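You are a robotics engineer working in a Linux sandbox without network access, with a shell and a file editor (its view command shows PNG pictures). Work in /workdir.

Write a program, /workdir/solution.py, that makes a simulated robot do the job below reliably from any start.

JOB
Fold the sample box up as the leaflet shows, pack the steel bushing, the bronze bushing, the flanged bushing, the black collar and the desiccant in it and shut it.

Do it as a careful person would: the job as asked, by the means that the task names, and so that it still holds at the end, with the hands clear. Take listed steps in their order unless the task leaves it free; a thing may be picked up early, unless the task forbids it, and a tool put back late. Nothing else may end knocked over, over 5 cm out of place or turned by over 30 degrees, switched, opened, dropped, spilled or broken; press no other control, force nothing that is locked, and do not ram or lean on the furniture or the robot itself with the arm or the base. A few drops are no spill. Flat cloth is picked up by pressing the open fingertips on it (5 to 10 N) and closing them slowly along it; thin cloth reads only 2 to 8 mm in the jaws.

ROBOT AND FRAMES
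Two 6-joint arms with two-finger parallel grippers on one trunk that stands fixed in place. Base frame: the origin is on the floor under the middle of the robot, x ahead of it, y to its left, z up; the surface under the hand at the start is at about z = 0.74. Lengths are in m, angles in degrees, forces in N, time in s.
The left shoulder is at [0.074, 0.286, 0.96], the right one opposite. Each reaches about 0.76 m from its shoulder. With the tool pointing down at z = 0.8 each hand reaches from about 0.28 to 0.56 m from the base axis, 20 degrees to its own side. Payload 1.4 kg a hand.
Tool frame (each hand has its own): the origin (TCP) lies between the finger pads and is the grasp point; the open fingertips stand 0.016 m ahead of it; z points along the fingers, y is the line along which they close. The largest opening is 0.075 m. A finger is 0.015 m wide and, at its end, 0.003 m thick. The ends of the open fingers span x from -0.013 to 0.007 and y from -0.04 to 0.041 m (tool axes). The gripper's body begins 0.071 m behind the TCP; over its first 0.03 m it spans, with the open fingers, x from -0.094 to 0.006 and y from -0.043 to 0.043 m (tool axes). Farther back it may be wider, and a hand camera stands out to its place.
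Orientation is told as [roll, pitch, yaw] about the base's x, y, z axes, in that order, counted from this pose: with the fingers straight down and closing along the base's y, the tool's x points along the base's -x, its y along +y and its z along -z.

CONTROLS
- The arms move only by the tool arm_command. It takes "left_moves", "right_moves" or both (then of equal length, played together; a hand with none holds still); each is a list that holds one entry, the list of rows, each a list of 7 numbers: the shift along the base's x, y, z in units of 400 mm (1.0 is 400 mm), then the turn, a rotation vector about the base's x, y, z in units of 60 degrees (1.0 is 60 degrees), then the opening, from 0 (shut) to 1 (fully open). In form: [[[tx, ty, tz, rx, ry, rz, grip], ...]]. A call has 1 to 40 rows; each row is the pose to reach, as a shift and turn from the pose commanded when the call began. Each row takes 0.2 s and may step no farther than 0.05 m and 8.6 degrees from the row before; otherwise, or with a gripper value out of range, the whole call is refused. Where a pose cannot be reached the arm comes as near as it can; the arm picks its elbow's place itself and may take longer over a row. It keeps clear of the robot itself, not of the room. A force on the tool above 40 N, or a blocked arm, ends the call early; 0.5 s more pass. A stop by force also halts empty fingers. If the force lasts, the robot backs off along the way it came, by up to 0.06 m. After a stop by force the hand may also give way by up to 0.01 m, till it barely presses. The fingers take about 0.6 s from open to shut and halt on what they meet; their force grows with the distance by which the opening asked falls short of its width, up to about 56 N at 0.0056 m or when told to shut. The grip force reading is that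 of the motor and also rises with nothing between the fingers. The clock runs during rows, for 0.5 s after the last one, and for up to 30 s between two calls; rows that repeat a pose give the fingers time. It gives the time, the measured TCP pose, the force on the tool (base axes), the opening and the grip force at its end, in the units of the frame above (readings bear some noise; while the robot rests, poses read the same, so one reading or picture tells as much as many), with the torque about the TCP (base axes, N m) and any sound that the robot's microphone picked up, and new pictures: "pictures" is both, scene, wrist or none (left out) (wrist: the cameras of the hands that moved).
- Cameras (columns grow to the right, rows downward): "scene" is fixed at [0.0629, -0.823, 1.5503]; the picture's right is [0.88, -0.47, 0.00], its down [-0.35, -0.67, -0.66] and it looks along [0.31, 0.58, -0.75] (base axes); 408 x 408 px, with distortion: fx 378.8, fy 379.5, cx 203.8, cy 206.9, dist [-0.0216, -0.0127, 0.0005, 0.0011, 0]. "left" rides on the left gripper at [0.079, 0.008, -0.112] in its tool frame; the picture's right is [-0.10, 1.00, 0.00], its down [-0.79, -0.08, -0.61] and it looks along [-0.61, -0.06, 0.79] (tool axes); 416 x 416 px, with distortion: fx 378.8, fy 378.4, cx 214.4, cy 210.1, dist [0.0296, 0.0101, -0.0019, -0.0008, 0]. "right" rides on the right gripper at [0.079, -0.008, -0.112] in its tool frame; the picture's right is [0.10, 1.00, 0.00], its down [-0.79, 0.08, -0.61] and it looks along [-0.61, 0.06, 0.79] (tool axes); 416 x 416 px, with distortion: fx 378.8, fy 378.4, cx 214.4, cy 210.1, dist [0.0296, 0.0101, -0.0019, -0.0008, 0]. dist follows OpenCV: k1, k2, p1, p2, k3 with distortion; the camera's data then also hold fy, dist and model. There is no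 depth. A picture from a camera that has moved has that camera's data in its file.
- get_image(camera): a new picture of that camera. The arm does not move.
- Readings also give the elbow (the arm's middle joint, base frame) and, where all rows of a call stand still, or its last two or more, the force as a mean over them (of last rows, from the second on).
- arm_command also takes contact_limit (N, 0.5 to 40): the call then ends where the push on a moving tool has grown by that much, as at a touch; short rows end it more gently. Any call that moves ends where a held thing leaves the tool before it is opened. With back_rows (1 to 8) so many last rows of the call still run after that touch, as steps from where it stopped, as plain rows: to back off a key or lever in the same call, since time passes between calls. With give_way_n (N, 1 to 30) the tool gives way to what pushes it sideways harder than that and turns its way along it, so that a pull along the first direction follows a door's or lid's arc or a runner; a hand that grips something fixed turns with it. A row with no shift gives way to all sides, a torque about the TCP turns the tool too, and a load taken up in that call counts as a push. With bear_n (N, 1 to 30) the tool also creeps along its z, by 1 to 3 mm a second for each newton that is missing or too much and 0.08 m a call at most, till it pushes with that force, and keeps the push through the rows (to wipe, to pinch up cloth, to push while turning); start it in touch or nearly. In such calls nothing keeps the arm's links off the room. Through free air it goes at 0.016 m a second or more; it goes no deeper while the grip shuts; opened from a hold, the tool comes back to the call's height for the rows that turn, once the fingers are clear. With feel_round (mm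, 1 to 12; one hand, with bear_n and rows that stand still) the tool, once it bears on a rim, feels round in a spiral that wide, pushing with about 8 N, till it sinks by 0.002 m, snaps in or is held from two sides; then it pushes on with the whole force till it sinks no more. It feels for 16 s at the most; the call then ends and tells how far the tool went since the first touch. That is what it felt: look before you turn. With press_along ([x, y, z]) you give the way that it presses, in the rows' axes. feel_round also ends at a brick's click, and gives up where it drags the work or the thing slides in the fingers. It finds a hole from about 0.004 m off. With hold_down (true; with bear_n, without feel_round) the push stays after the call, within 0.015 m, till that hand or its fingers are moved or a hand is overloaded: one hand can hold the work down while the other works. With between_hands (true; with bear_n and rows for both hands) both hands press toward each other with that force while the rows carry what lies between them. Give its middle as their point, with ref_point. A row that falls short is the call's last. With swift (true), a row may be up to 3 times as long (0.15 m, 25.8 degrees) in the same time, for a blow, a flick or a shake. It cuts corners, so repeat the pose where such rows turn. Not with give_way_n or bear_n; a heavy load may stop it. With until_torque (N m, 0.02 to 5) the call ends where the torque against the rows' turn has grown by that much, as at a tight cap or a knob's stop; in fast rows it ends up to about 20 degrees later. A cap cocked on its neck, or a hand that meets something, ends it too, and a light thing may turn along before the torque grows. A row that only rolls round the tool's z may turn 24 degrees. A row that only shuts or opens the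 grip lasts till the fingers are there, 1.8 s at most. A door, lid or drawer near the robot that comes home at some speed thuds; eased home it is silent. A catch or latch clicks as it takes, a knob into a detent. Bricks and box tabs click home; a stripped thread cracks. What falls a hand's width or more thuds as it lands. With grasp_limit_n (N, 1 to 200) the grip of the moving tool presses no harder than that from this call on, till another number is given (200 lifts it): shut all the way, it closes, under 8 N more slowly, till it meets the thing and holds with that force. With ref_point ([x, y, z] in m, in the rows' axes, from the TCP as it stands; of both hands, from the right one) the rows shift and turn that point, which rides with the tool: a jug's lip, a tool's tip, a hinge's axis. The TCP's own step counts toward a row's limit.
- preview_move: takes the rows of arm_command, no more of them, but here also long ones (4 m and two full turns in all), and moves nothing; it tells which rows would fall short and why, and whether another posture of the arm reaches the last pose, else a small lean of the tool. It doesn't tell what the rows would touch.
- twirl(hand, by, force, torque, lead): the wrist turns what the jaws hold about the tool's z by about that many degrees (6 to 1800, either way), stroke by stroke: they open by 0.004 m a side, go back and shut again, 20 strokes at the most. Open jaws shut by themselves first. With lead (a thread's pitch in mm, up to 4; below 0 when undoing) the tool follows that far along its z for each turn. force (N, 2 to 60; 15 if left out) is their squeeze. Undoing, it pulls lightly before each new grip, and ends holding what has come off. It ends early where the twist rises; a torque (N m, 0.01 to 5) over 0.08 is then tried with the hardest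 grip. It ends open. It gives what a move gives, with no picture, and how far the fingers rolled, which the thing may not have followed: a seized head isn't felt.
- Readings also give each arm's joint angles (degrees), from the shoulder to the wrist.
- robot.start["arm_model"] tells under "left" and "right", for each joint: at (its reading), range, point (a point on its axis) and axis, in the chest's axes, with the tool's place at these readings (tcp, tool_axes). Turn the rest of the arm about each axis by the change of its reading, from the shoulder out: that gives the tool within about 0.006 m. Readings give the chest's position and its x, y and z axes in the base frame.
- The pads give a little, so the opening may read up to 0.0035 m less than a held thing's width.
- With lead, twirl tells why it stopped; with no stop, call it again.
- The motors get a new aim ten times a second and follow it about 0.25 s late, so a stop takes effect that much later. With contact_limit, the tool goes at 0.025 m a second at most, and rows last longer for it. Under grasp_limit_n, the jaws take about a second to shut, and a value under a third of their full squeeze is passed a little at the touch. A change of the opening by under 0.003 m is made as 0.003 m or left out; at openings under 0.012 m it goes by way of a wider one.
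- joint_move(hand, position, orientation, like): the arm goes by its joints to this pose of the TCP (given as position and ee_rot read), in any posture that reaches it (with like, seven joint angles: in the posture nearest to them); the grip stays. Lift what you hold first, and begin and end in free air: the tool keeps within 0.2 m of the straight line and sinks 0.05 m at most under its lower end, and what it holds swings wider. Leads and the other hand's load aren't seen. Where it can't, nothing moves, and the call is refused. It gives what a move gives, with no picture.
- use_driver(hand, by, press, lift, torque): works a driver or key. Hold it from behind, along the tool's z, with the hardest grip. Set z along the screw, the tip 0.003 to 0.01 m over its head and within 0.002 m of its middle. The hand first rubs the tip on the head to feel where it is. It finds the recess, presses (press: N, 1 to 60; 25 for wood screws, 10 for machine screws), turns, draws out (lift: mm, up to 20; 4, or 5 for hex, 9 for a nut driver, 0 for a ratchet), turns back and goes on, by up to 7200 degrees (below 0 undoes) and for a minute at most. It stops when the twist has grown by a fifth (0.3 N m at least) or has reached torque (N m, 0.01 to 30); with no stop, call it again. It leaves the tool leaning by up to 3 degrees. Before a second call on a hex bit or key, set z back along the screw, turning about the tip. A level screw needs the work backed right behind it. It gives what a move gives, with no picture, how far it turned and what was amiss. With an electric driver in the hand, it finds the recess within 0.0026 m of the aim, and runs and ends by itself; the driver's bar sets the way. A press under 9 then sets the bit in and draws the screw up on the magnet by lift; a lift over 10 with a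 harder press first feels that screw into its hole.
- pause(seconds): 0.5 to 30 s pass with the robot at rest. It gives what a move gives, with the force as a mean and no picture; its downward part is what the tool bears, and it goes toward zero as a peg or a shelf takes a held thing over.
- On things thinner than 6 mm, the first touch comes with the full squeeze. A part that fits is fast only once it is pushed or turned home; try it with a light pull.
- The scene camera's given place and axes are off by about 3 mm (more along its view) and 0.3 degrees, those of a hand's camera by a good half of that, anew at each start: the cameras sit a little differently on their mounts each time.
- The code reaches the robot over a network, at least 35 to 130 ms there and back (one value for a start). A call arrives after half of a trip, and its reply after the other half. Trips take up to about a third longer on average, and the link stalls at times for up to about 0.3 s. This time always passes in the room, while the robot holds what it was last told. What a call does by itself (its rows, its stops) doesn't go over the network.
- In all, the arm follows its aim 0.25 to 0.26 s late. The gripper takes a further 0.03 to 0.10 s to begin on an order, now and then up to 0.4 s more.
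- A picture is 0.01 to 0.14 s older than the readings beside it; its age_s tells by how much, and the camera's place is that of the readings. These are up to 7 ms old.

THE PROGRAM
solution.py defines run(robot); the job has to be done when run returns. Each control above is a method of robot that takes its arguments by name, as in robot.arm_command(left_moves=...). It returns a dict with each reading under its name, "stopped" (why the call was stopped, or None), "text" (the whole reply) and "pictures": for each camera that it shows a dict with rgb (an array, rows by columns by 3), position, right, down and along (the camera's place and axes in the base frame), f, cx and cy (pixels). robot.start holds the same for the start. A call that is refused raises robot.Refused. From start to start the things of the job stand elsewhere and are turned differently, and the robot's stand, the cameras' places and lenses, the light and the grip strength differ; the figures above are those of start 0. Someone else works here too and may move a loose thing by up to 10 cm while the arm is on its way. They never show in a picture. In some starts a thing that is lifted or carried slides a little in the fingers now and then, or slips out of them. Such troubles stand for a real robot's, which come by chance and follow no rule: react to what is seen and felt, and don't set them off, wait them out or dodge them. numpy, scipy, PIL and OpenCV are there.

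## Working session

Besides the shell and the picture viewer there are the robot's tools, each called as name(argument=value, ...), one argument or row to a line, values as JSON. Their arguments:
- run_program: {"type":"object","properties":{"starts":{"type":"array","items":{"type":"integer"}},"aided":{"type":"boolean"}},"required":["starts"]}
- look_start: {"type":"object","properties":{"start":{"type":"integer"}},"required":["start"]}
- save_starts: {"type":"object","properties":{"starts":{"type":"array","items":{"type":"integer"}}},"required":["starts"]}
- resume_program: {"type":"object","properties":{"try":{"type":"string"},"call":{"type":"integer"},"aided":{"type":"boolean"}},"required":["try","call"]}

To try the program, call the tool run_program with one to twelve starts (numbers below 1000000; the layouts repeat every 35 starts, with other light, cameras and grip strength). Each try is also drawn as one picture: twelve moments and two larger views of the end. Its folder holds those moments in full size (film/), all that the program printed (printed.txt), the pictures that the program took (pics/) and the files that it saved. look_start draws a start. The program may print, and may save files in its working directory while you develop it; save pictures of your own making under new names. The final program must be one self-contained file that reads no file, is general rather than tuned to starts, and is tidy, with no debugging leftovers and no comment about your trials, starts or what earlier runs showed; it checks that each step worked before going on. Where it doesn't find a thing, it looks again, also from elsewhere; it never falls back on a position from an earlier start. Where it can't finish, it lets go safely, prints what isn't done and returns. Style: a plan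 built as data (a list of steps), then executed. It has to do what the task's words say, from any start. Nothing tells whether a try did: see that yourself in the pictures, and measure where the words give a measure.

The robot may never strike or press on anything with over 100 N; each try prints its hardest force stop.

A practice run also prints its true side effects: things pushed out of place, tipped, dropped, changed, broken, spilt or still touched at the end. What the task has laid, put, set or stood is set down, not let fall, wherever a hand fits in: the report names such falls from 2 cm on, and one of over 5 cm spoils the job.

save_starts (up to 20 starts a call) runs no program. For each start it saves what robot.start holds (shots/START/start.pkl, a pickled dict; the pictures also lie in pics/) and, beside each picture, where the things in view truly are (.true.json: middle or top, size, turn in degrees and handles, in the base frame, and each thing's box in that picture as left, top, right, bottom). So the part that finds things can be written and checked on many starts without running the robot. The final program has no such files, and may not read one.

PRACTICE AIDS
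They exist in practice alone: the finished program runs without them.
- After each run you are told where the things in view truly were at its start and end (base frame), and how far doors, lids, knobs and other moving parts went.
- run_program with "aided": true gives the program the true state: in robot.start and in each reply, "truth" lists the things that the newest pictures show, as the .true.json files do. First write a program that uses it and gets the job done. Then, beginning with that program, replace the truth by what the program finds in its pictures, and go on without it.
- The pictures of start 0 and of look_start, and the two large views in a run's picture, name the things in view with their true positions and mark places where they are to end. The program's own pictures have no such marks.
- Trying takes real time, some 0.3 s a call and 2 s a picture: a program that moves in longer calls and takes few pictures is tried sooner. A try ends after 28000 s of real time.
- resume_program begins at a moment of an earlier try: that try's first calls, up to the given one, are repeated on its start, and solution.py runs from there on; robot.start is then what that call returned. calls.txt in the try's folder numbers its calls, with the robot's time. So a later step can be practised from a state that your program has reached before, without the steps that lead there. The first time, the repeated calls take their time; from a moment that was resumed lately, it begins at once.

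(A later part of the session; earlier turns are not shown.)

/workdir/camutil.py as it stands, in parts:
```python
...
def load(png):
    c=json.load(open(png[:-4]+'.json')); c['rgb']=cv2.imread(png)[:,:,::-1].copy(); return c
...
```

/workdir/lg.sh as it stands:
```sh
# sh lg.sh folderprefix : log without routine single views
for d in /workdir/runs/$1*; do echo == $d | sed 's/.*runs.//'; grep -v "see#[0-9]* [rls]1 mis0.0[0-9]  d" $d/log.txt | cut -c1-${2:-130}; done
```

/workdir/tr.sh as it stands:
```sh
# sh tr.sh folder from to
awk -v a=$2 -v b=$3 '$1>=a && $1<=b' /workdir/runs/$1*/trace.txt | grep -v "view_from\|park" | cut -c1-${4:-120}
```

```bash
cd /workdir; sh lg.sh 086_start18 120 | awk '$1>=190' | grep -v "parts#.* l[1-5] steel.*desic"; sh lg.sh 086_start22 120| awk '$1>=1000'
```

```text
 191 5 find the parts call 86 
 214 6 fold up the far side call 97 
 266   see#14 r2 mis0.01  d-5,-7,-0.3 at 386,-293,0 fs=6~1/7
 315   see#16 r2 mis0.00  d-4,-6,-0.3 at 375,-293,0 fs=8~1/9
 352   see#19 r2 mis0.01  d-2,-4,-1.0
 409   see#21 r2 mis0.01  d-2,-3,-0.5 at 377,-287,1 fs=24~2/25
 443   see#24 r2 mis0.01  d-2,-5,-1.0
 487   see#26 r2 mis0.00  d-2,-2,-1.1 at 407,-289,0 fs=86~1/85
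 489 7 fold up the near side call 199 
 514   see#28 r2 mis0.01  d0,-3,-1.1 at 395,-288,1 fs=88~0/85
 569   see#30 r2 mis0.01  d-1,-1,-0.8 at 396,-288,1 ns=16~2/15
 645   see#32 r2 mis0.00  d-3,-4,-0.8 at 394,-286,1 ns=81~1/82
 647 8 fold in the near back ear call 255 
 692   see#34 r2 mis0.01  d-4,-6,-1.0 at 391,-284,3 ns=83~1/82 nbe=87~6/82
 694 9 fold in the near front ear call 271 
 740   see#36 r2 mis0.01  d-4,-2,-1.2 at 391,-286,1 ns=82~1/82 nfe=84~4/82
 742 10 fold in the far back ear call 288 
 783   see#38 r2 mis0.03  d-7,-5,-0.4 at 393,-285,0 fs=82~2/85 fbe=86~2/83
 784 11 fold in the far front ear call 304 
 825   see#40 r2 mis0.01  d-4,-1,-1.6 at 395,-287,2 fs=86~1/85 ffe=86~3/83
 827 12 crease the inner wall call 320 
 880   see#42 r2 mis0.02  d-2,-2,-0.9 at 395,-287,2 top=-1~4/5 in=12~4/6 ffe=84~2/78
 939   see#44 r2 mis0.03  d-2,-1,-0.9 at 396,-303,2 top=3~4/8 in=32~5/26 ffe=84~2/78
 984   see#46 r2 mis0.02  d-3,-1,-0.6 at 394,-306,1 top=5~4/6 in=79~4/78 ffe=83~2/78
 986 13 raise the front wall call 373 
1015   see#48 r2 mis0.01  d-1,-2,-1.1 at 390,-287,0 fs=86~1/85 ffe=84~2/78
1062   see#50 r2 mis0.02  d-1,-1,-0.9 at 390,-290,0 fr=8~1/9 in=82~3/78 ffe=83~2/78
1110   see#52 r2 mis0.03  d-1,-1,-0.7 at 389,-297,0 fr=36~1/36 in=85~3/78 fs=85~1/80
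1112 14 roll in and lock the inner wall call 421 
1144   see#54 r2 mis0.02  d0,-2,-0.8 at 390,-229,0 fr=35~1/35 in=82~2/78 fs=85~1/85
1192   see#57 r2 mis0.03  d0,1,-1.1 at 388,-228,0 fr=35~1/35 in=82~2/78 ns=83~1/82 fs=85~1/85
1231   cut ['lock_front', 'roll_in', 'persist'] stopped in row 10 (left hand): the held thing left the tool; the command
1276   heard click, click
1315   see#59 r3 mis0.02  d-1,-2,-1.0 at 387,-228,0 fr=89~1/89 top=87~3/88 in=92~3/91 ns=90~1/89 nfe=89~1/90 fs=89~1/89 
1317 15 fold up the near wing call 516 
1366   see#61 r2 mis0.01  d-3,-5,-0.8 at 388,-228,0 nw=15~2/17? fbe=85~1/82
1414   see#63 r2 mis0.01  d-5,-4,-0.8 at 391,-227,1 nw=47~1/48?
1457   see#65 r2 mis0.01  d-6,-5,-1.0 at 387,-227,1 nw=84~1/82?
1458 16 fold up the flap call 568 
1515   see#67 r2 mis0.02  d-4,-7,-1.2 at 387,-225,1 fl=14~2/15? fbe=85~1/82
1574   see#69 r2 mis0.01  d-5,-5,-1.0 at 389,-219,1 fl=43~1/49? fbe=85~1/82
1626   see#71 r2 mis0.01  d-4,-7,-0.9 at 388,-216,1 fl=67~1/66 fbe=85~2/82
1673   see#73 r2 mis0.01  d-7,-6,-0.4 at 385,-218,1 fl=86~1/85?
1674 17 fold up the far wing call 639 
1715   see#75 r2 mis0.01  d-3,-3,-1.4 at 382,-218,1 fbe=85~2/82 fw=3~1/4
1753   see#77 r2 mis0.01  d-2,-3,-1.3 at 380,-218,1 fbe=85~2/82 fw=7~1/8
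1800   see#79 r2 mis0.01  d-2,-3,-1.3 at 374,-215,0 fbe=85~2/82 fw=6~1/6?
1822   see#81 r2 mis0.01  d-2,-4,-0.8 at 394,-226,0 fs=89~1/89
1863   see#83 r2 mis0.01  d-1,-3,-1.7 at 389,-226,0 fbe=85~2/82 fw=8~1/9
1920   see#85 r2 mis0.01  d0,-2,-1.7 at 384,-226,0 fbe=85~2/82 fw=20~2/22
1968   see#87 r2 mis0.01  d-2,-5,-0.9 at 398,-228,0 top=84~3/88 fw=85~1/86?
1970 18 raise the back wall call 757 
2037   see#89 r2 mis0.01  d-3,-6,-0.6 at 404,-228,-4 top=85~3/85 in=95~3/94? bk=40~1/40 lid=-0~1/-0
2038 19 pack the steel bushing call 781 
2050   parts#90 l1 steel:2,-3
2067   parts#91 l1 steel:0,-7
2077   parts#92 r1 steel:3,0
2080   parts#93 r1 steel:2,1
2097   parts#94 r1 steel:-1,-1
2098 20 pack the bronze bushing call 817 
2105   parts#95 l1 bronz:2,-2
2124   parts#96 l1 bronz:1,-5
2134   parts#97 r1 bronz:0,-1
2150   parts#98 r1 bronz:0,-4
2151 21 pack the flanged bushing call 850 
2160   parts#99 l1 flang:3,-5
2165   parts#100 l1 flang:4,-8
2184   parts#101 l1 flang:2,-6
2193   parts#102 r1 flang:4,0
2210   parts#103 r1 flang:-2,-2
2212 22 pack the black collar call 886 
2221   parts#104 l1 black:2,-7
2239   parts#105 l1 black:0,-6
2248   parts#106 r1 black:2,0
2265   parts#107 r1 black:-2,-2
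2266 23 pack the desiccant call 919 
2276   parts#108 l1 desic:-3,-4
2280   parts#109 l1 desic:-1,-7
2299   parts#110 l1 desic:0,-5
2308   parts#111 r1 desic:0,-1
2324   parts#112 r1 desic:-2,0
2325 24 check the contents call 955 
2336   parts#113 r3 steel:0,-3 bronz:0,-3 flang:0,-5 black:-2,-3 desic:0,-1
2338 25 shut the lid call 962 
2345   see#114 r2 mis0.03  d-3,-6,-0.5
2378   cut ['f', 'close_lid', 'persist'] stopped in row 15 (right hand): the force on the tool passed its limit at 41 N 
2380   cut ['f', 'close_lid', 'persist'] stopped in row 4 (right hand): the force on the tool passed its limit at 44 N (
2380   TROUBLE stopped in row 4 (right hand): the force on the tool passed its limit at 44 N (the readings are from afte
2409   see#115 r3 mis0.16 REJECT d26,-34,-23.9 at 374,-200,19 bk=90~12/43 lid=91~18/32 fl=89~3/96 nbe=82~3/85 nw=82~1/66
2433   see#116 r4 mis0.44 REJECT d-12,27,-48.4 at 371,-249,-15 bk=91~11/45? lid=93~18/28 fl=89~3/87 nbe=82~3/85
1023   see#48 r2 mis0.02  d-6,-1,-0.3 at 391,-287,0 fr=8~1/8 in=81~3/77
1075   see#50 r2 mis0.03  d-6,-1,-0.5 at 389,-293,0 fr=38~1/37 in=81~3/77
1076 14 roll in and lock the inner wall call 411 
1116   see#52 r2 mis0.02  d-7,-2,-0.2 at 398,-226,0 fr=36~1/37 in=80~2/77 fs=86~1/86
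1160   see#55 r2 mis0.02  d-7,0,-0.3 at 394,-225,2 fr=36~1/36 in=80~2/77 ns=81~1/81 fs=86~1/86
1236   heard click, click
1275   see#57 r3 mis0.02  d-6,-2,-0.1 at 393,-224,2 fr=89~1/89 top=87~3/88 in=92~3/91 ns=89~1/89 nfe=89~1/90 fs=89~1/89 
1277 15 fold up the near wing call 498 
1305   see#59 r2 mis0.02  d-5,-3,-0.0 at 431,-233,0 fs=89~1/89
1355   see#61 r2 mis0.02  d-7,-5,-0.1 at 432,-233,0 nw=12~1/14
1411   see#63 r2 mis0.03  d-7,-5,-0.4 at 436,-234,1 nw=48~1/48
1461   see#65 r2 mis0.01  d-7,0,-0.6 at 432,-240,1 nw=85~1/81
1462 16 fold up the flap call 565 
1517   see#67 r2 mis0.02  d-8,-4,-0.0 at 433,-237,0 top=83~2/88 fl=11~2/15?
1568   see#69 r2 mis0.02  d-8,-5,-0.4 at 433,-230,1 top=83~2/88 fl=42~1/49?
1617   see#71 r2 mis0.02  d-9,-6,0.1 at 438,-228,1 top=83~2/88 fl=66~1/65?
1669   see#73 r2 mis0.01  d-8,-5,-0.4 at 434,-231,3 top=83~2/88 fl=86~1/86?
1670 17 fold up the far wing call 633 
1694   see#75 r2 mis0.01  d-6,-4,0.1 at 394,-224,0 top=83~2/88 fs=90~1/90
1740   see#77 r2 mis0.01  d-6,-3,-0.5 at 392,-224,0 fw=6~1/7
1776   see#79 r2 mis0.01  d-5,-3,-0.6 at 391,-223,0 fw=8~1/8
1832   see#81 r2 mis0.01  d-5,-2,-0.8 at 384,-222,0 top=83~2/88 fw=34~2/34?
1880   see#83 r2 mis0.01  d-6,-4,-0.3 at 391,-226,0 top=83~2/88 fw=87~1/85?
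1881 18 raise the back wall call 714 
1915   cut ['f', 'raise_back', 'persist'] stopped in row 21 (right hand): the arm was blocked (hand on the other arm); t
1918   cut ['f', 'raise_back', 'persist'] stopped in row 5 (right hand): the arm was blocked (hand on the other arm); th
1919   TROUBLE stopped in row 5 (right hand): the arm was blocked (hand on the other arm); the commanded pose is now the
1920   cut ['attempt', 'let_go', 'persist'] row 2 (row 2: the arm would meet the other arm; short by 0.01 m and 2.0 degr
1923   cut ['attempt', 'let_go', 'persist'] row 1 (row 1: the arm would meet the other arm; short by 0.025 m and 2.0 deg
1923   cut ['attempt', 'let_go', 'persist'] row 1 (row 1: the arm would meet the other arm; short by 0.038 m and 3.0 deg
1926   cut ['attempt', 'let_go', 'persist'] row 2 (row 2: the arm would meet the other arm; short by 0.006 m and 0.0 deg
1927   cut ['attempt', 'let_go', 'persist'] row 1 (row 1: the arm would meet the other arm; short by 0.016 m and 3.0 deg
1928   cut ['let_go', 'park', 'travel'] row 1 (row 1: the arm would meet the other arm; short by 0.007 m and 0.0 degrees
1950   see#85 r3 mis0.01  d-6,-6,-0.3 at 394,-216,-1 top=85~3/83? in=95~3/96 bk=15~1/14 lid=-2~2/-2?
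2009   see#87 r2 mis0.02  d-4,-4,-0.1 at 394,-215,0 top=85~3/83? in=95~3/96 bk=37~1/40 lid=1~2/-1 fbe=81~2/84
2011 19 pack the steel bushing call 773 
2023   parts#88 l1 steel:-4,1
2040   parts#89 l1 steel:-4,-4
2051   parts#90 r1 steel:-5,0
2070   parts#91 r1 steel:-9,-2
2071 20 pack the bronze bushing call 806 
2078   parts#92 r1 bronz:-7,1
2098   parts#93 r1 bronz:-8,0
2099 21 pack the flanged bushing call 822 
2108   parts#94 l1 flang:-6,0
2126   parts#95 l1 flang:-6,-5
2136   parts#96 r1 flang:-6,-1
2155   parts#97 r1 flang:-9,-1
2157 22 pack the black collar call 855 
2164   parts#98 r1 black:-7,0
2173   cut ['pack', 'carry', 'travel'] stopped in row 8 (right hand): the held thing left the tool; the commanded pose i
2190   parts#99 r3 steel:-5,-1 bronz:-8,-1 flang:-5,-2 black:- desic:-
2199   parts#100 l1 black:- desic:-10,0
2203   parts#101 l2 black:-3,-1 desic:-10,0
2207   parts#102 l3 black:-3,-1 desic:-9,-1
2211   parts#103 l4 black:-3,-1 desic:-9,-1
2222   parts#104 r1 black:-6,0
2241   parts#105 r1 black:-8,-2
2243 23 pack the desiccant call 901 
2252   parts#106 l1 desic:-6,1
2270   parts#107 l1 desic:-5,-3
2280   parts#108 r1 desic:-7,-1
2298   parts#109 r1 desic:-8,-1
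2299 24 check the contents call 934 
2311   parts#110 r3 steel:-5,-1 bronz:-6,-1 flang:-5,-2 black:-5,-1 desic:-4,-1
2313 25 shut the lid call 941 
2320   see#111 r2 mis0.02  d-5,-4,-0.2
2337   cut ['attempt', 'f', 'close_lid'] stopped in row 7 (left hand): the held thing left the tool; the commanded pose 
2337   TROUBLE stopped in row 7 (left hand): the held thing left the tool; the commanded pose is now the measured one
2369   see#112 r3 mis0.07  d-7,-2,-0.0
2380   see#113 r2 mis0.04  d-7,-1,-0.1
2414   cut ['f', 'close_lid', 'persist'] stopped in row 14 (right hand): the force on the tool passed its limit at 40 N 
2415   cut ['f', 'close_lid', 'persist'] stopped in row 4 (right hand): the force on the tool passed its limit at 46 N (
2415   TROUBLE stopped in row 4 (right hand): the force on the tool passed its limit at 46 N (the readings are from afte
```

```bash
cd /workdir && sh tr.sh 086_start18 962 990 190| sed 's/ns=.*nw/nw/; s/fs=.*fw/fw/; s/close_lid//; s/fr=.*bk/bk/' | head -18; sh tr.sh 086_start22 941 990 190| sed 's/ns=.*nw/nw/; s/fs=.*fw/fw/; s/close_lid//; s/fr=.*bk/bk/'; cat e_lid.py | tail -42; python3 - <<'E'
import pickle,numpy as np
np.set_printoptions(precision=1,suppress=True,linewidth=200)
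J=pickle.load(open(f'/workdir/runs/086_start18/joint.pkl','rb'))
for n,st,d in J:
    if 967<=n<=980: print(n,'R',d['right']['tip'],d['right']['goal'],np.degrees(d['right']['q']).round(),'L',d['left']['tip'])
E
```

```text
967 2351 r :1404/travel:284 [ -20 -276  128] w0.0 g5 [1 1 1] |405 -228 -4.1 0| bk=40 fl=85 nw=81 fw=86
968 2352 r :1405 [ -18 -232  100] w0.0 g5 [-1  0  1] |405 -228 -4.1 0| bk=40 fl=85 nw=81 fw=86
969 2358 l :1406/travel:284 [-40  89  91] w31.6 g0 [-1  1  1] |404 -228 -4.1 0| bk=40 fl=85 nw=81 fw=86
970 2360 l :1406/travel:284 [-36  88  94] w31.6 g0 [-4  4  1] |404 -228 -4.1 0| bk=40 fl=85 nw=81 fw=86
971 2361 l :1407 [-37  88  57] w31.6 g0 [ 0 -2  2] |404 -228 -4.1 0| bk=40 fl=85 nw=81 fw=86
972 2362 l :1407 [-36  89  57] w31.6 g0 [ 0  0 -3] |404 -228 -4.1 0| bk=40 fl=85 nw=81 fw=86
973 2364 l :1408 [-37  90  56] w13.7 g15 [-2  2  4] |404 -229 -3.9 0| bk=40 fl=85 nw=81 fw=86
974 2365 l :1408 [-36  90  56] w13.7 g14 [-1  0  3] |404 -229 -3.9 0| bk=40 fl=85 nw=81 fw=86
975 2366 l pinch:308/jaws:303 [-36  90  56] w13.7 g7 [0 0 4] |404 -229 -3.9 0| bk=40 fl=85 nw=81 fw=86
976 2371 r :1411 [-18 -29 148] w0.0 g5 [ 4 -4  1] |405 -229 -3.7 0| bk=40 lid=32 fl=85 nw=81 fw=86
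977 2373 r :1413 [-18 -10 135] w0.0 g6 [  0 -12  21] |405 -229 -3.9 0| bk=40 lid=42 fl=85 nw=80 fw=86
978 2375 l :1414 [-39  89  60] w10.9 g6 [-3  5  2] |405 -226 -3.9 0| bk=40 lid=42 fl=85 nw=78 fw=86
979 2379 r :1415 [-19  -8 137] w0.0 g0 [-1 -4  7] |405 -226 -4.0 0| bk=40 lid=42 fl=85 nw=77 fw=86
980 2380 r :1415 [-19  -8 136] w0.0 g0 [ 0 -3  7] |405 -225 -4.2 0| bk=40 lid=42 fl=85 nw=76 fw=86
981 2382 l let_go:961 [-39  90  60] w26.9 g0 [-1  2  1] |405 -225 -4.2 0| bk=40 lid=42 fl=85 nw=76 fw=86
982 2383 l let_go:962 [-52  96 123] w26.9 g0 [ 4 -4  1] |405 -225 -4.3 0| bk=91 lid=42 fl=85 nw=76 fw=86
946 2324 r :1404/travel:284 [ -22 -280  125] w0.0 g25 [0 1 0] |395 -215 -0.9 0| bk=39 fl=86 nw=81 fw=85
947 2326 r :1405 [ -16 -234   97] w0.0 g25 [ 0 -1  1] |395 -215 -0.9 0| bk=40 fl=86 nw=81 fw=85
948 2331 l :1406/travel:284 [-37  88  91] w33.1 g0 [-2  3  2] |395 -215 -0.8 0| bk=40 fl=86 nw=81 fw=85
949 2332 l :1406/travel:284 [-32  84  98] w33.1 g0 [ 0  1 -2] |395 -215 -0.8 0| bk=40 fl=86 nw=81 fw=85
950 2334 l :1407 [-33  84  62] w33.1 g0 [1 0 1] |395 -215 -0.8 0| bk=40 fl=86 nw=81 fw=85
951 2335 l :1407 [-34  85  62] w33.1 g0 [-3  4 -1] |395 -215 -0.8 0| bk=40 fl=86 nw=81 fw=85
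952 2338 l :1408 [-34  83  63] w11.5 g44 [0 2 2] |395 -214 -1.0 0| bk=40 fl=86 nw=81 fw=85
953 2339 l let_go:961 [-34  82  63] w27.4 g0 [0 1 3] |395 -214 -1.0 0| bk=40 fl=86 nw=81 fw=85
954 2340 l let_go:962 [-39 106 118] w27.4 g0 [ 4 -4  0] |394 -213 -1.0 0| bk=40 fl=86 nw=81 fw=85
955 2342 r let_go:961 [ -17 -232   97] w15.8 g0 [-4  2  0] |394 -213 -1.0 0| bk=40 fl=86 nw=81 fw=85
956 2343 r let_go:962 [ -11 -257  146] w15.8 g0 [-2  2  0] |394 -213 -1.0 0| bk=40 fl=86 nw=81 fw=85
973 2386 r :1404/travel:284 [ -21 -277  123] w0.0 g30 [0 0 0] |394 -213 -0.9 0| bk=40 fl=86 nw=81 fw=85
974 2388 r :1405 [ -16 -234  101] w0.0 g31 [0 0 4] |394 -213 -0.9 0| bk=41 fl=86 nw=81 fw=85
975 2394 l :1406/travel:284 [-36  85  94] w31.7 g0 [-2  3  1] |394 -213 -0.7 0| bk=41 fl=86 nw=81 fw=85
976 2395 l :1406/travel:284 [-33  86  96] w31.7 g0 [-4  4  0] |394 -213 -0.7 0| bk=41 fl=86 nw=81 fw=85
977 2396 l :1407 [-31  82  65] w31.7 g0 [1 0 2] |394 -213 -0.7 0| bk=41 fl=86 nw=81 fw=85
978 2397 l :1407 [-31  83  64] w31.7 g0 [-1  0  1] |394 -213 -0.7 0| bk=41 fl=86 nw=81 fw=85
979 2399 l :1408 [-32  82  64] w11.5 g12 [1 1 5] |394 -213 -0.7 0| bk=41 fl=86 nw=81 fw=85
980 2400 l :1408 [-31  82  63] w11.5 g11 [-3  3  5] |394 -213 -0.7 0| bk=41 fl=86 nw=81 fw=85
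981 2402 l pinch:308/jaws:303 [-31  82  64] w11.5 g6 [-2  2  6] |394 -213 -0.7 0| bk=41 fl=86 nw=81 fw=85
982 2406 r :1411 [-15 -29 155] w0.0 g30 [ 3 -4 -1] |394 -214 -0.8 0| bk=41 lid=34 fl=86 nw=81 fw=85
983 2409 r :1413 [-15 -10 142] w0.0 g30 [  0 -14  23] |394 -213 -1.0 0| bk=41 lid=42 fl=86 nw=80 fw=85
984 2411 l :1414 [-33  83  65] w10.8 g2 [-4  7  3] |395 -206 -0.8 0| bk=41 lid=42 fl=86 nw=78 fw=85
985 2414 r :1415 [-14  -3 144] w0.0 g0 [ 1 -4  7] |396 -203 -0.8 0| bk=41 lid=42 fl=86 nw=76 fw=85
986 2416 r :1415 [-14  -3 143] w0.0 g0 [ 0 -4  9] |396 -203 -0.6 0| bk=41 lid=42 fl=86 nw=76 fw=85
987 2417 l let_go:961 [-32  87  65] w26.6 g0 [-2  2  1] |396 -203 -0.6 0| bk=41 lid=42 fl=86 nw=76 fw=85
988 2418 l let_go:962 [-42  93 126] w26.6 g0 [ 2 -4  0] |396 -203 -0.8 0| bk=91 lid=42 fl=86 nw=76 fw=85
        left, box = self.job.left, self.box
        p = box.at(-25, -10, CARD + 2)
        radial = angle_of(*(p - left.arm.points[0])[:2])
        for tilt in (20, 26, 32, 38):
            for d in (0, -15, 15, -30):
                w = dict(p=p + 5 * sin(tilt) * MM * Z, R=turn(Z, radial + d) @ turn(Y, -tilt) @ DOWN, grip=0)
                if left.arm.reach([dict(w, p=p + 0.075 * Z), w]) == 2 and clearance(self.job, w, 0) > 8:
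                    print('pin', tilt, d)
                    left.travel(dict(w, p=w['p'] + 0.008 * Z), height=0.075, settle=1)
                    return left.move(w, dict(push=-18 * Z, at=0, rows=3))
        raise Trouble('no pin')

    def raise_back(self):
        hand, box = self.hand, self.box
        def held(back, up=0, force=0):
            frames = box.frames(back=back, lid=0, far_wing=88)
            R, t = frames['far wing']
            tool = box.R @ turn(X, 35 - back) @ turn(Y, -self.pitch) @ turn(Z, 90) @ DOWN
            return dict(p=R @ np.array([104, -171, CARD / 2]) * MM + t - tool[:, 2] * up * MM, R=tool, push=force * frames['lid'][0][:, 2])
        arc = lambda: [held(b, 0, min(2, b / 8)) for b in np.arange(0, 89, 4)]
        n = self.choose(lambda: [held(0, 60)] + arc()) - 1
        way = arc()[:n]
        hand.travel(dict(held(0, 40), grip=30), height=0.06, settle=1)
        hand.move(held(0), settle=1)
        hand.jaws(0, 50); self.rep('pinch')
        for i in range(0, n, 6):
            hand.persist(*way[i:i + 6], pictures='both'); self.rep('up')
        hand.wait(10)
        hand.persist(*way[:12:-1], held(48)); hand.jaws(30)
        hand.move(held(48, 45), pictures='both'); self.rep('free')

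    def close(self):
        hand, b0, box = self.hand, self.box.angle['back'], self.box
        first = lambda: [dict(p=box.at(self.x, -290, 175), R=self.tool(0), grip=0), dict(p=box.at(self.x, -290, 125), R=self.tool(15)), self.behind(b0, 0, 165, 28, 38), self.behind(b0, 0, 118, 14, 38)]
        path = [(50, 4, 112, 38, 0.5), (65, 10, 100, 38, 1), (78, 12, 65, 38, 1.5), (86, 20, 50, 38, 2), (88, 30, 50, 36, 2), (88, 40, 50, 34, 2), (88, 48, 52, 32, 2), (88, 55, 55, 30, 2), (88, 62, 58, 28, 2), (88, 70, 60, 26, 2), (88, 78, 60, 24, 2)]
        arc = lambda: [dict(self.behind(b, l, s, 2, r, f), rows=3) for b, l, s, r, f in path]
        self.choose(lambda: first() + arc())
        hand.travel(first()[0], height=0.175)
        hand.move(*first()[1:], pictures='both'); self.rep('under')
        for w, p in zip(arc(), path):
            hand.persist(w, pictures='both')
            if p[1] > 10: self.rep('%d %d' % p[:2])
967 R [ -25.9 -273.4  114.5] [ -20.  -275.7  115.5] [-34.  38.  81.  68.  82. -35.] L [-180.4  551.8  190.7]
968 R [ -21.1 -225.3   89.5] [ -20.  -225.1   90.4] [-35.  45.  79.  72.  67. -39.] L [-180.5  551.8  190.7]
969 R [ -20.  -221.9   89.5] [ -20.  -225.1   90.4] [-35.  45.  79.  72.  66. -39.] L [-35.4  79.8  75.8]
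970 R [ -20.1 -221.8   89.5] [ -20.  -225.1   90.4] [-35.  45.  79.  72.  66. -39.] L [-33.3  78.1  78.7]
971 R [ -20.2 -221.8   89.4] [ -20.  -225.1   90.4] [-35.  45.  79.  72.  66. -40.] L [-33.8  77.6  41.2]
972 R [ -20.4 -221.7   89.4] [ -20.  -225.1   90.4] [-35.  45.  79.  72.  66. -40.] L [-33.4  77.8  42.1]
973 R [ -20.4 -221.6   89.2] [ -20.  -225.1   90.4] [-35.  45.  79.  72.  66. -40.] L [-33.8  78.1  40.9]
974 R [ -20.8 -221.4   89. ] [ -20.  -225.1   90.4] [-35.  45.  79.  72.  66. -40.] L [-33.6  78.1  41.1]
975 R [ -21.1 -221.2   88.9] [ -20.  -225.1   90.4] [-35.  45.  80.  72.  66. -40.] L [-33.9  78.3  40.9]
976 R [-20.6 -25.2 139. ] [-20.  -23.8 141.8] [ -8.  25. 101.  57.  57.  -9.] L [-33.7  78.   40.9]
977 R [-20.7  -6.8 125.1] [-20.    7.7 102.7] [ -3.  24. 104.  50.  63.  -1.] L [-34.   78.2  40.8]
978 R [-20.8  -3.9 124.9] [-20.    7.7 102.7] [ -3.  24. 104.  50.  63.   0.] L [-33.   81.4  43.9]
979 R [-21.1  -5.9 125.8] [-20.   16.4  64.4] [ -2.  22. 105.  49.  66.   2.] L [-32.9  81.7  44.3]
980 R [-21.2  -5.4 125.6] [-20.   16.4  64.4] [ -2.  22. 105.  49.  66.   3.] L [-33.2  82.2  44.1]
```

View /workdir/runs/086_start18/film.png

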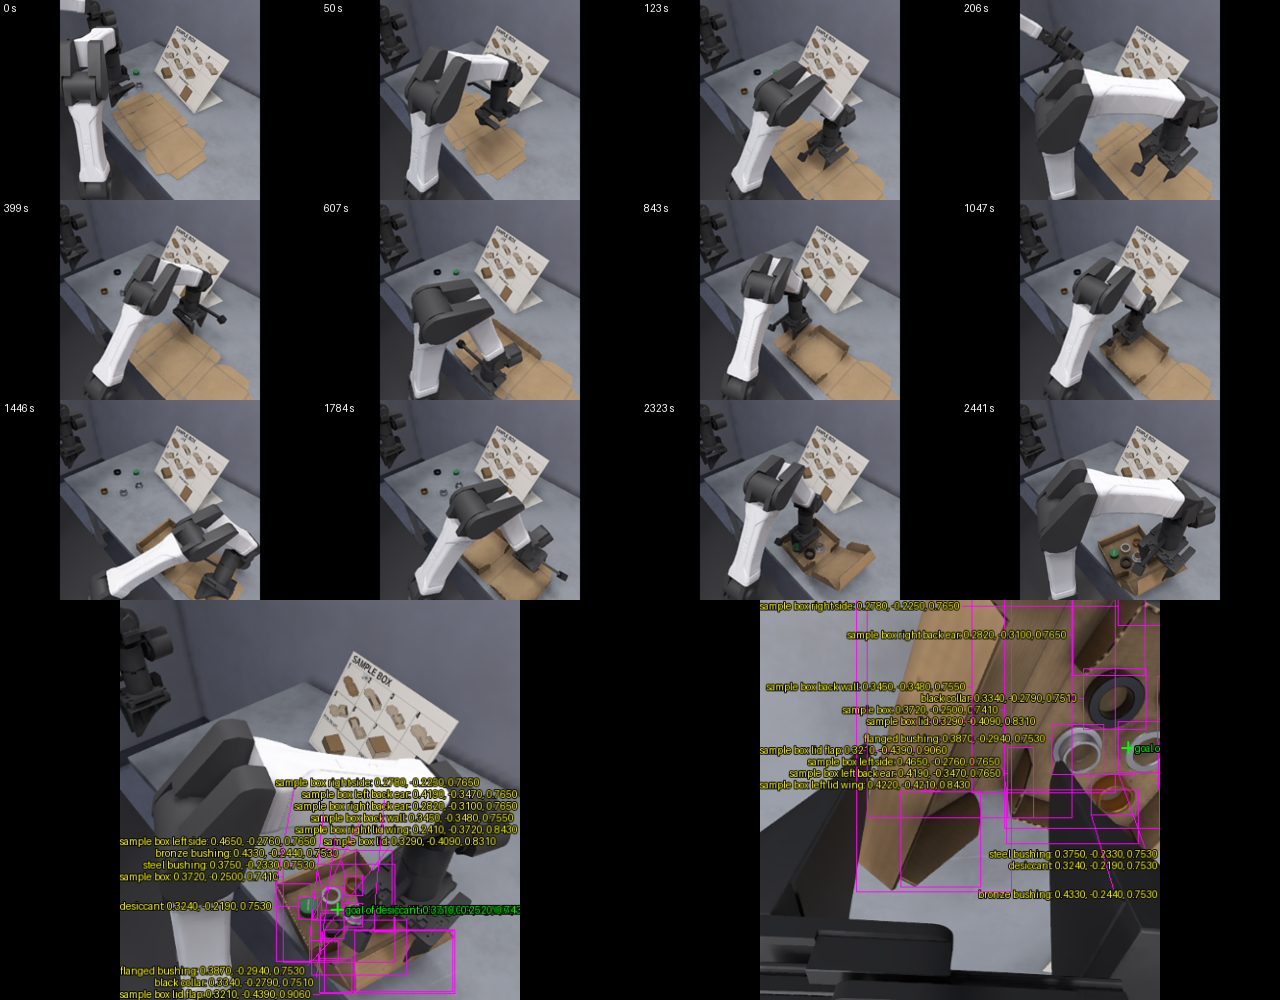

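```bash
cd /workdir; wc -l p*.py dev.py; cat p0_head.py p1_arm.py
```

```text
   53 p0_head.py
  261 p1_arm.py
   80 p2_box.py
  385 p3_see.py
  186 p4_job.py
  280 p5_fold.py
  194 p6_shut.py
  183 p7_pack.py
   84 pre.py
   89 dev.py
 1795 total
"""Folds the sample box from its flat blank, packs the five parts and shuts the lid."""
import contextlib
import copy
import functools
import re
from collections import namedtuple

import cv2
import numpy as np
from scipy.optimize import linear_sum_assignment
from scipy.spatial.transform import Rotation as Rot

X, Y, Z = np.eye(3)
MM = 0.001
TABLE = 0.74
DOWN = np.diag([-1., 1, -1])
TIP = np.array([0, 0, 0.016])
OPEN = 75.
NONE = np.zeros(3)


class Trouble(Exception):
    """A step cannot go on."""


class Stopped(Trouble):
    """The robot ended a move early, on the way to the way point with this number."""

    def __init__(self, why, way_point):
        super().__init__(why)
        self.way_point = way_point


def cos(deg): return np.cos(np.radians(deg))
def sin(deg): return np.sin(np.radians(deg))
def unit(v): return np.asarray(v, float) / np.linalg.norm(v)
def angle_of(x, y): return np.degrees(np.arctan2(y, x))
def rotvec(R): return Rot.from_matrix(R).as_rotvec()
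def from_rpy(rpy): return Rot.from_euler('xyz', rpy, degrees=True).as_matrix() @ DOWN
def to_rpy(R): return Rot.from_matrix(R @ DOWN).as_euler('xyz', degrees=True)


def about(a, rad):
    """Rotation about the unit axis a."""
    K = np.array([[0, -a[2], a[1]], [a[2], 0, -a[0]], [-a[1], a[0], 0]])
    return np.eye(3) + np.sin(rad) * K + (1 - np.cos(rad)) * K @ K


def turn(axis, deg): return about(unit(axis), np.radians(deg))
def facing(heading, tilt): return turn(Z, heading) @ turn(Y, -tilt) @ DOWN
def above(w, mm, **more): return dict(w, p=w['p'] + mm * MM * Z, **more)
def drawn_back(w, mm, **more): return dict(w, p=w['p'] - mm * MM * w['R'][:, 2], **more)


# ---------------------------------------------------------------- arms

LAG = np.radians([0.3, 1.25, 0.7, 0.9, 0.7, 0.7])      # friction keeps a joint this far behind its aim
PLAY = np.radians([0.27, 0.06, 0, 0.2, 0.15, 0.3])     # backlash between motor and link
STIFF = np.array([80, 80, 80, 10, 10, 10.])            # N m per radian
STRAIGHT = np.radians(17)                              # the elbow's reading with the arm stretched out
MAX_LEAD = 0.09                                        # m; an aim much farther ahead counts as a blocked arm
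HULL = MM * np.array([(x, y, z) for x in (-94, 6) for y in (-43, 43) for z in (-87, -117)]
                     + [(x, y, z) for x, z in ((62, -138), (98, -113), (112, -133), (75, -160)) for y in (-25, 25)])


class Arm:
    """Kinematics of one arm. Poses are those of the point between the fingertips."""
    JOINTS = [0, 1, 3, 4, 5, 6]

    def __init__(self, start, hand):
        model, chest = start['arm_model'][hand], np.array(start['chest position'])
        pick = lambda key: np.array(model[key])[self.JOINTS]
        self.hand = hand
        self.zero, self.range = np.radians(pick('at')), np.radians(pick('range'))
        self.range[2, 0] = STRAIGHT
        self.points = pick('point') + chest
        self.axes = np.array([unit(a) for a in pick('axis')])
        self.tcp = np.array(model['tcp']) + chest
        self.tool = Rot.from_matrix(np.array(model['tool_axes']).T).as_matrix()
        self.offset = np.zeros(6)
        self.q, self.side = self.zero.copy(), np.zeros(6)
        self.read(start)
        self.grip = self.width
        self.forget(self.q)

    def forget(self, aim):
        self.aim, self.goal, self.push, self.push_at, self.moment = aim.copy(), None, np.zeros(3), 0., np.zeros(3)

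    def chain(self, q):
        """TCP, tool axes, and each joint's point and axis."""
        R, t, points, axes = np.eye(3), np.zeros(3), [], []
        for p, a, d in zip(self.points, self.axes, q - self.zero):
            points.append(R @ p + t)
            axes.append(R @ a)
            Q = about(a, d)
            t, R = t + R @ (p - Q @ p), R @ Q
        return R @ self.tcp + t, R @ self.tool, np.array(points), np.array(axes)

    def solve(self, tcp, R, q):
        """Joint angles near q for a TCP pose, and what is left of the error."""
        for _ in range(40):
            p, Q, points, axes = self.chain(q)
            e = np.r_[tcp - p, 0.2 * rotvec(R @ Q.T)]
            if np.linalg.norm(e) < 1e-5:
                break
            J = np.vstack([np.cross(axes, p - points).T, 0.2 * axes.T])
            d = np.linalg.solve(J.T @ J + 1e-5 * np.eye(6), J.T @ e)
            q = np.clip(q + d * min(1, 0.4 / np.abs(d).max()), *self.range.T)
        return q, np.linalg.norm(e)

    def read(self, reply):
        get = lambda key: reply[f'{self.hand}_{key}']
        self.readings = np.array(get('joint angles'))
        q = self.solve(np.array(get('position')), from_rpy(get('ee_rot')), np.radians(self.readings[self.JOINTS]))[0]
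        self.side = np.clip(self.side + (q - self.q) / np.radians(0.3), -1, 1)
        self.q, self.width, self.force = q, get('grip_width') / MM, np.array(get('contact_force'))

    def bias(self, q):
        """True minus read joint angles: the offsets and the wrist's sag under its own weight."""
        p, R, P, A = self.chain(q)
        moment = np.cross(6.9 * (p + R @ [-0.04, 0, -0.10] - P[3]) + 3.9 * (P[5] - P[3]) + 2.2 * (P[4] - P[3]), -Z)
        return self.offset + np.radians(1.0) * (A[3] @ moment) * np.eye(6)[3]

    def true_q(self):
        return self.q + self.bias(self.q) - PLAY * self.side

    def pose(self):
        p, R = self.chain(self.true_q())[:2]
        return p + R @ TIP, R

    def bearing(self, p):
        return angle_of(*(p[:2] - self.points[0][:2]))

    def seed(self, p):
        """An elbow-up posture facing p."""
        return np.radians([self.bearing(p) * self.axes[0][2], 50, 70, 60, 90, 0])

    def posture(self, w):
        return self.solve(w['p'] - w['R'] @ TIP, w['R'], self.seed(w['p']))[0]

    def reach(self, poses):
        """How many of the poses the arm can pass through, clear of its limits, its mount and the table."""
        q = self.seed(poses[0]['p'])
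        for n, w in enumerate(poses):
            q, miss = self.solve(w['p'] - w['R'] @ TIP, w['R'], q)
            read = q - self.offset
            margin = np.minimum(read - self.range[:, 0], self.range[:, 1] - read).min()
            wrist = np.linalg.norm((self.chain(q)[2][3] - self.points[0])[:2])
            low = (w['p'] + HULL @ w['R'].T)[:, 2].min()
            if miss > MM or margin < np.radians(4) or wrist < 0.215 or low < TABLE + 0.008:
                return n
        return len(poses)

    def plan(self, way, step, twist):
        """Joint aims for way points. The aims lead by the friction lag and by the give that yields the push asked for."""
        p, R = self.goal or self.pose()
        grip, push, at, moment = self.grip, self.push, self.push_at, self.moment
        q = self.solve(p - R @ TIP, R, self.true_q())[0]
        read, side, rows = q - self.bias(q), self.side.copy(), []
        for number, w in enumerate(way):
            p1, R1, grip1 = np.array(w.get('p', p), float), w.get('R', R), w.get('grip', grip)
            push1, at1, moment1 = np.array(w.get('push', push), float), w.get('at', at), np.array(w.get('moment', moment), float)
            d = rotvec(R1 @ R.T)
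            n = int(np.ceil(max(w.get('rows', 1), np.linalg.norm(p1 - p) / step, np.degrees(np.linalg.norm(d)) / twist)))
            for f in np.arange(1, n + 1) / n:
                pk, Rk = p + (p1 - p) * f, Rot.from_rotvec(d * f).as_matrix() @ R
                q, miss = self.solve(pk - Rk @ TIP, Rk, q)
                if miss > 2 * MM and not w.get('rough'):
                    raise Trouble(f'the {self.hand} arm does not reach {pk.round(3)}')
                last, read = read, q - self.bias(q)
                side = np.clip(side + (read - last) / np.radians(0.1), -1, 1)
                points, axes = self.chain(q)[2:]
                torque = np.cross(axes, pk + Rk[:, 1] * (at + (at1 - at) * f) * MM - points) @ (push + (push1 - push) * f)
                give = (torque + axes @ (moment + (moment1 - moment) * f)) / STIFF
                give /= max(1, np.linalg.norm(give @ np.cross(axes, pk - Rk @ TIP - points)) / MAX_LEAD)
                rows.append((read + (LAG + PLAY) * side + give, grip + (grip1 - grip) * f if w.get('ramp') else grip1, number))
            p, R, grip, push, at, moment = p1, R1, grip1, push1, at1, moment1
        self.goal, self.push, self.push_at, self.moment, self.wanted = (p, R), push, at, moment, read
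        return rows

    def trim(self):
        """An aim that takes out what is left between the wanted and the read joint angles."""
        e, lead = self.wanted + PLAY * self.side - self.q, self.aim - self.q
        nudge = np.where(lead * e > 0, self.aim + e, self.q + e + LAG * np.sign(e))
        return [(np.where(np.abs(e) > np.radians(0.12), nudge, self.q + 0.5 * lead), self.grip, 0)] * 2


class Hand:
    """Moves one arm of the robot through way points: dicts of p, R, grip (mm), push (N), at (mm along the jaws), rows."""

    def __init__(self, job, name):
        self.job, self.robot, self.name = job, job.robot, name
        self.arm, self.adrift = Arm(job.robot.start, name), True

    def send(self, rows, **options):
        arm, fine, q0 = self.arm, [], self.arm.aim
        for q, grip, number in rows:
            q = np.clip(q, arm.range[:, 0] + 0.01, arm.range[:, 1] - 0.01)
            (p0, R0), (p1, R1) = arm.chain(q0)[:2], arm.chain(q)[:2]
            n = int(max(np.linalg.norm(p1 - p0) / 0.045, np.degrees(np.linalg.norm(rotvec(R1 @ R0.T))) / 8)) + 1
            fine += [(q0 + (q - q0) * k / n, grip, number) for k in range(1, n + 1)]
            q0 = q
        for i in range(0, len(fine), 40):
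            p0, R0 = arm.chain(arm.aim)[:2]
            moves = []
            for q, grip, _ in fine[i:i + 40]:
                p, R = arm.chain(q)[:2]
                moves.append([*((p - p0) / 0.4).tolist(), *(np.degrees(rotvec(R @ R0.T)) / 60).tolist(),
                              float(np.clip(grip / OPEN, 0, 1))])
            arm.aim, arm.grip = q, grip
            reply = self.job.take(self.robot.arm_command(**{self.name + '_moves': [moves]}, **options))
            cut = reply['stopped'] or next((reply[k] for k in reply if 'reach' in k), None)
            if cut:
                arm.forget(arm.q)
                self.adrift = True
                if reply['stopped']:
                    for other in self.job.hands.values():
                        other.resume()
                row = re.search(r'row (\d+)', str(cut))
                raise Stopped(cut, fine[min(i + int(row[1]) if row else i + 1, len(fine)) - 1][2])

    def resume(self):
        """A stop makes both hands let off; one that was bearing on something takes that up again."""
        arm = self.arm
        arm.aim, self.adrift = arm.q.copy(), True
        if arm.push.any():
            self.move(dict(rows=3))

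    def move(self, *way, settle=0, step=0.03, twist=6, **options):
        rows = self.arm.plan(way, step, twist)
        self.send(rows + rows[-1:] * (3 if settle else 0), **options)
        for _ in range(settle):
            self.send(self.arm.trim())

    def persist(self, *way, **options):
        """A move at the card that goes on where the card slides off the fingers, and after a single jolt."""
        arm, full, jolts = self.arm, [], 0
        state = dict(self.here(), grip=arm.grip, push=arm.push, at=arm.push_at, moment=arm.moment)
        for w in way:
            state.update({key: w[key] for key in state if key in w})
            full.append({**w, **state})
        for _ in range(5):
            try:
                return self.move(*full, **options)
            except Stopped as stop:
                jolts += 'held thing' not in str(stop)
                if jolts > 1:
                    raise
                full = full[stop.way_point:]

    def bear(self, w, force, at=0):
        """Touches down gently at the way point, then presses down with that force."""
        self.persist(dict(w, rows=3), dict(push=-4 * Z, at=at, rows=4), dict(push=-force * Z, rows=3))

    def anchor(self):
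        """Makes the commanded pose known again, by a small absolute move."""
        arm = self.arm
        p, R = arm.chain(arm.q)[:2]
        p = p + 5 * MM * Z
        with contextlib.suppress(self.robot.Refused):
            self.job.take(self.robot.joint_move(hand=self.name, position=p.tolist(), orientation=to_rpy(R).tolist(),
                                                like=arm.readings.tolist()))
            arm.forget(arm.solve(p, R, arm.q)[0])
            self.adrift = False

    def here(self):
        return dict(zip('pR', self.arm.goal or self.arm.pose()))

    def travel(self, w, height=60, settle=0):
        """Goes to a way point by the joints, at least so high (mm) and as much higher as it takes to pass over everything."""
        arm, start, grip = self.arm, self.here(), w.get('grip', self.arm.grip)
        q0, q1, path = arm.true_q(), arm.posture(w), []
        for f in np.linspace(0, 1, int(np.abs(q1 - q0).max() / 0.08) + 2)[1:-1]:
            p, R = arm.chain(q0 + (q1 - q0) * f)[:2]
            path.append(dict(p=p + R @ TIP, R=R, grip=grip, rough=True))
        path = [dict(start, push=NONE, moment=NONE, rough=True), *path, dict(p=w['p'], R=w['R'], grip=grip, rough=True)]
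        for level in TABLE + np.arange(height, 280, 15) * MM:
            way = [above(v, max(0, level - v['p'][2]) / MM) for v in path]
            if all(self.job.room(v, max(grip, arm.width)) > 11 for v in way[1:-1]):
                break
        if self.adrift:
            self.move(way[0])
            self.anchor()
        self.move(*way, w, step=0.04, twist=7.5, settle=settle)

    def choose(self, options, poses):
        """The first of the options with which the most of its poses are in reach, and how many these are."""
        best = -1, None
        for option in options:
            way = poses(option)
            n = self.arm.reach(way)
            if n > best[0]:
                best = n, option
            if n == len(way):
                break
        return best[::-1]

    def jaws(self, width, force=None):
        """Opens or shuts the fingers where the hand stands, till they rest."""
        options = dict(grasp_limit_n=force) if force else {}
        for _ in range(4):
            before = self.arm.width
            self.send([(self.arm.aim, width, 0)], **options)
            if abs(self.arm.width - before) < 1.5 or abs(self.arm.width - width) < 3.5:
                break

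    def pinch(self, force, low, high, what):
        self.jaws(0, force)
        if not low < self.arm.width < high:
            raise Trouble(f'the {self.name} hand has missed the {what}')

    def wait(self, seconds):
        self.job.take(self.robot.pause(seconds=seconds))
```

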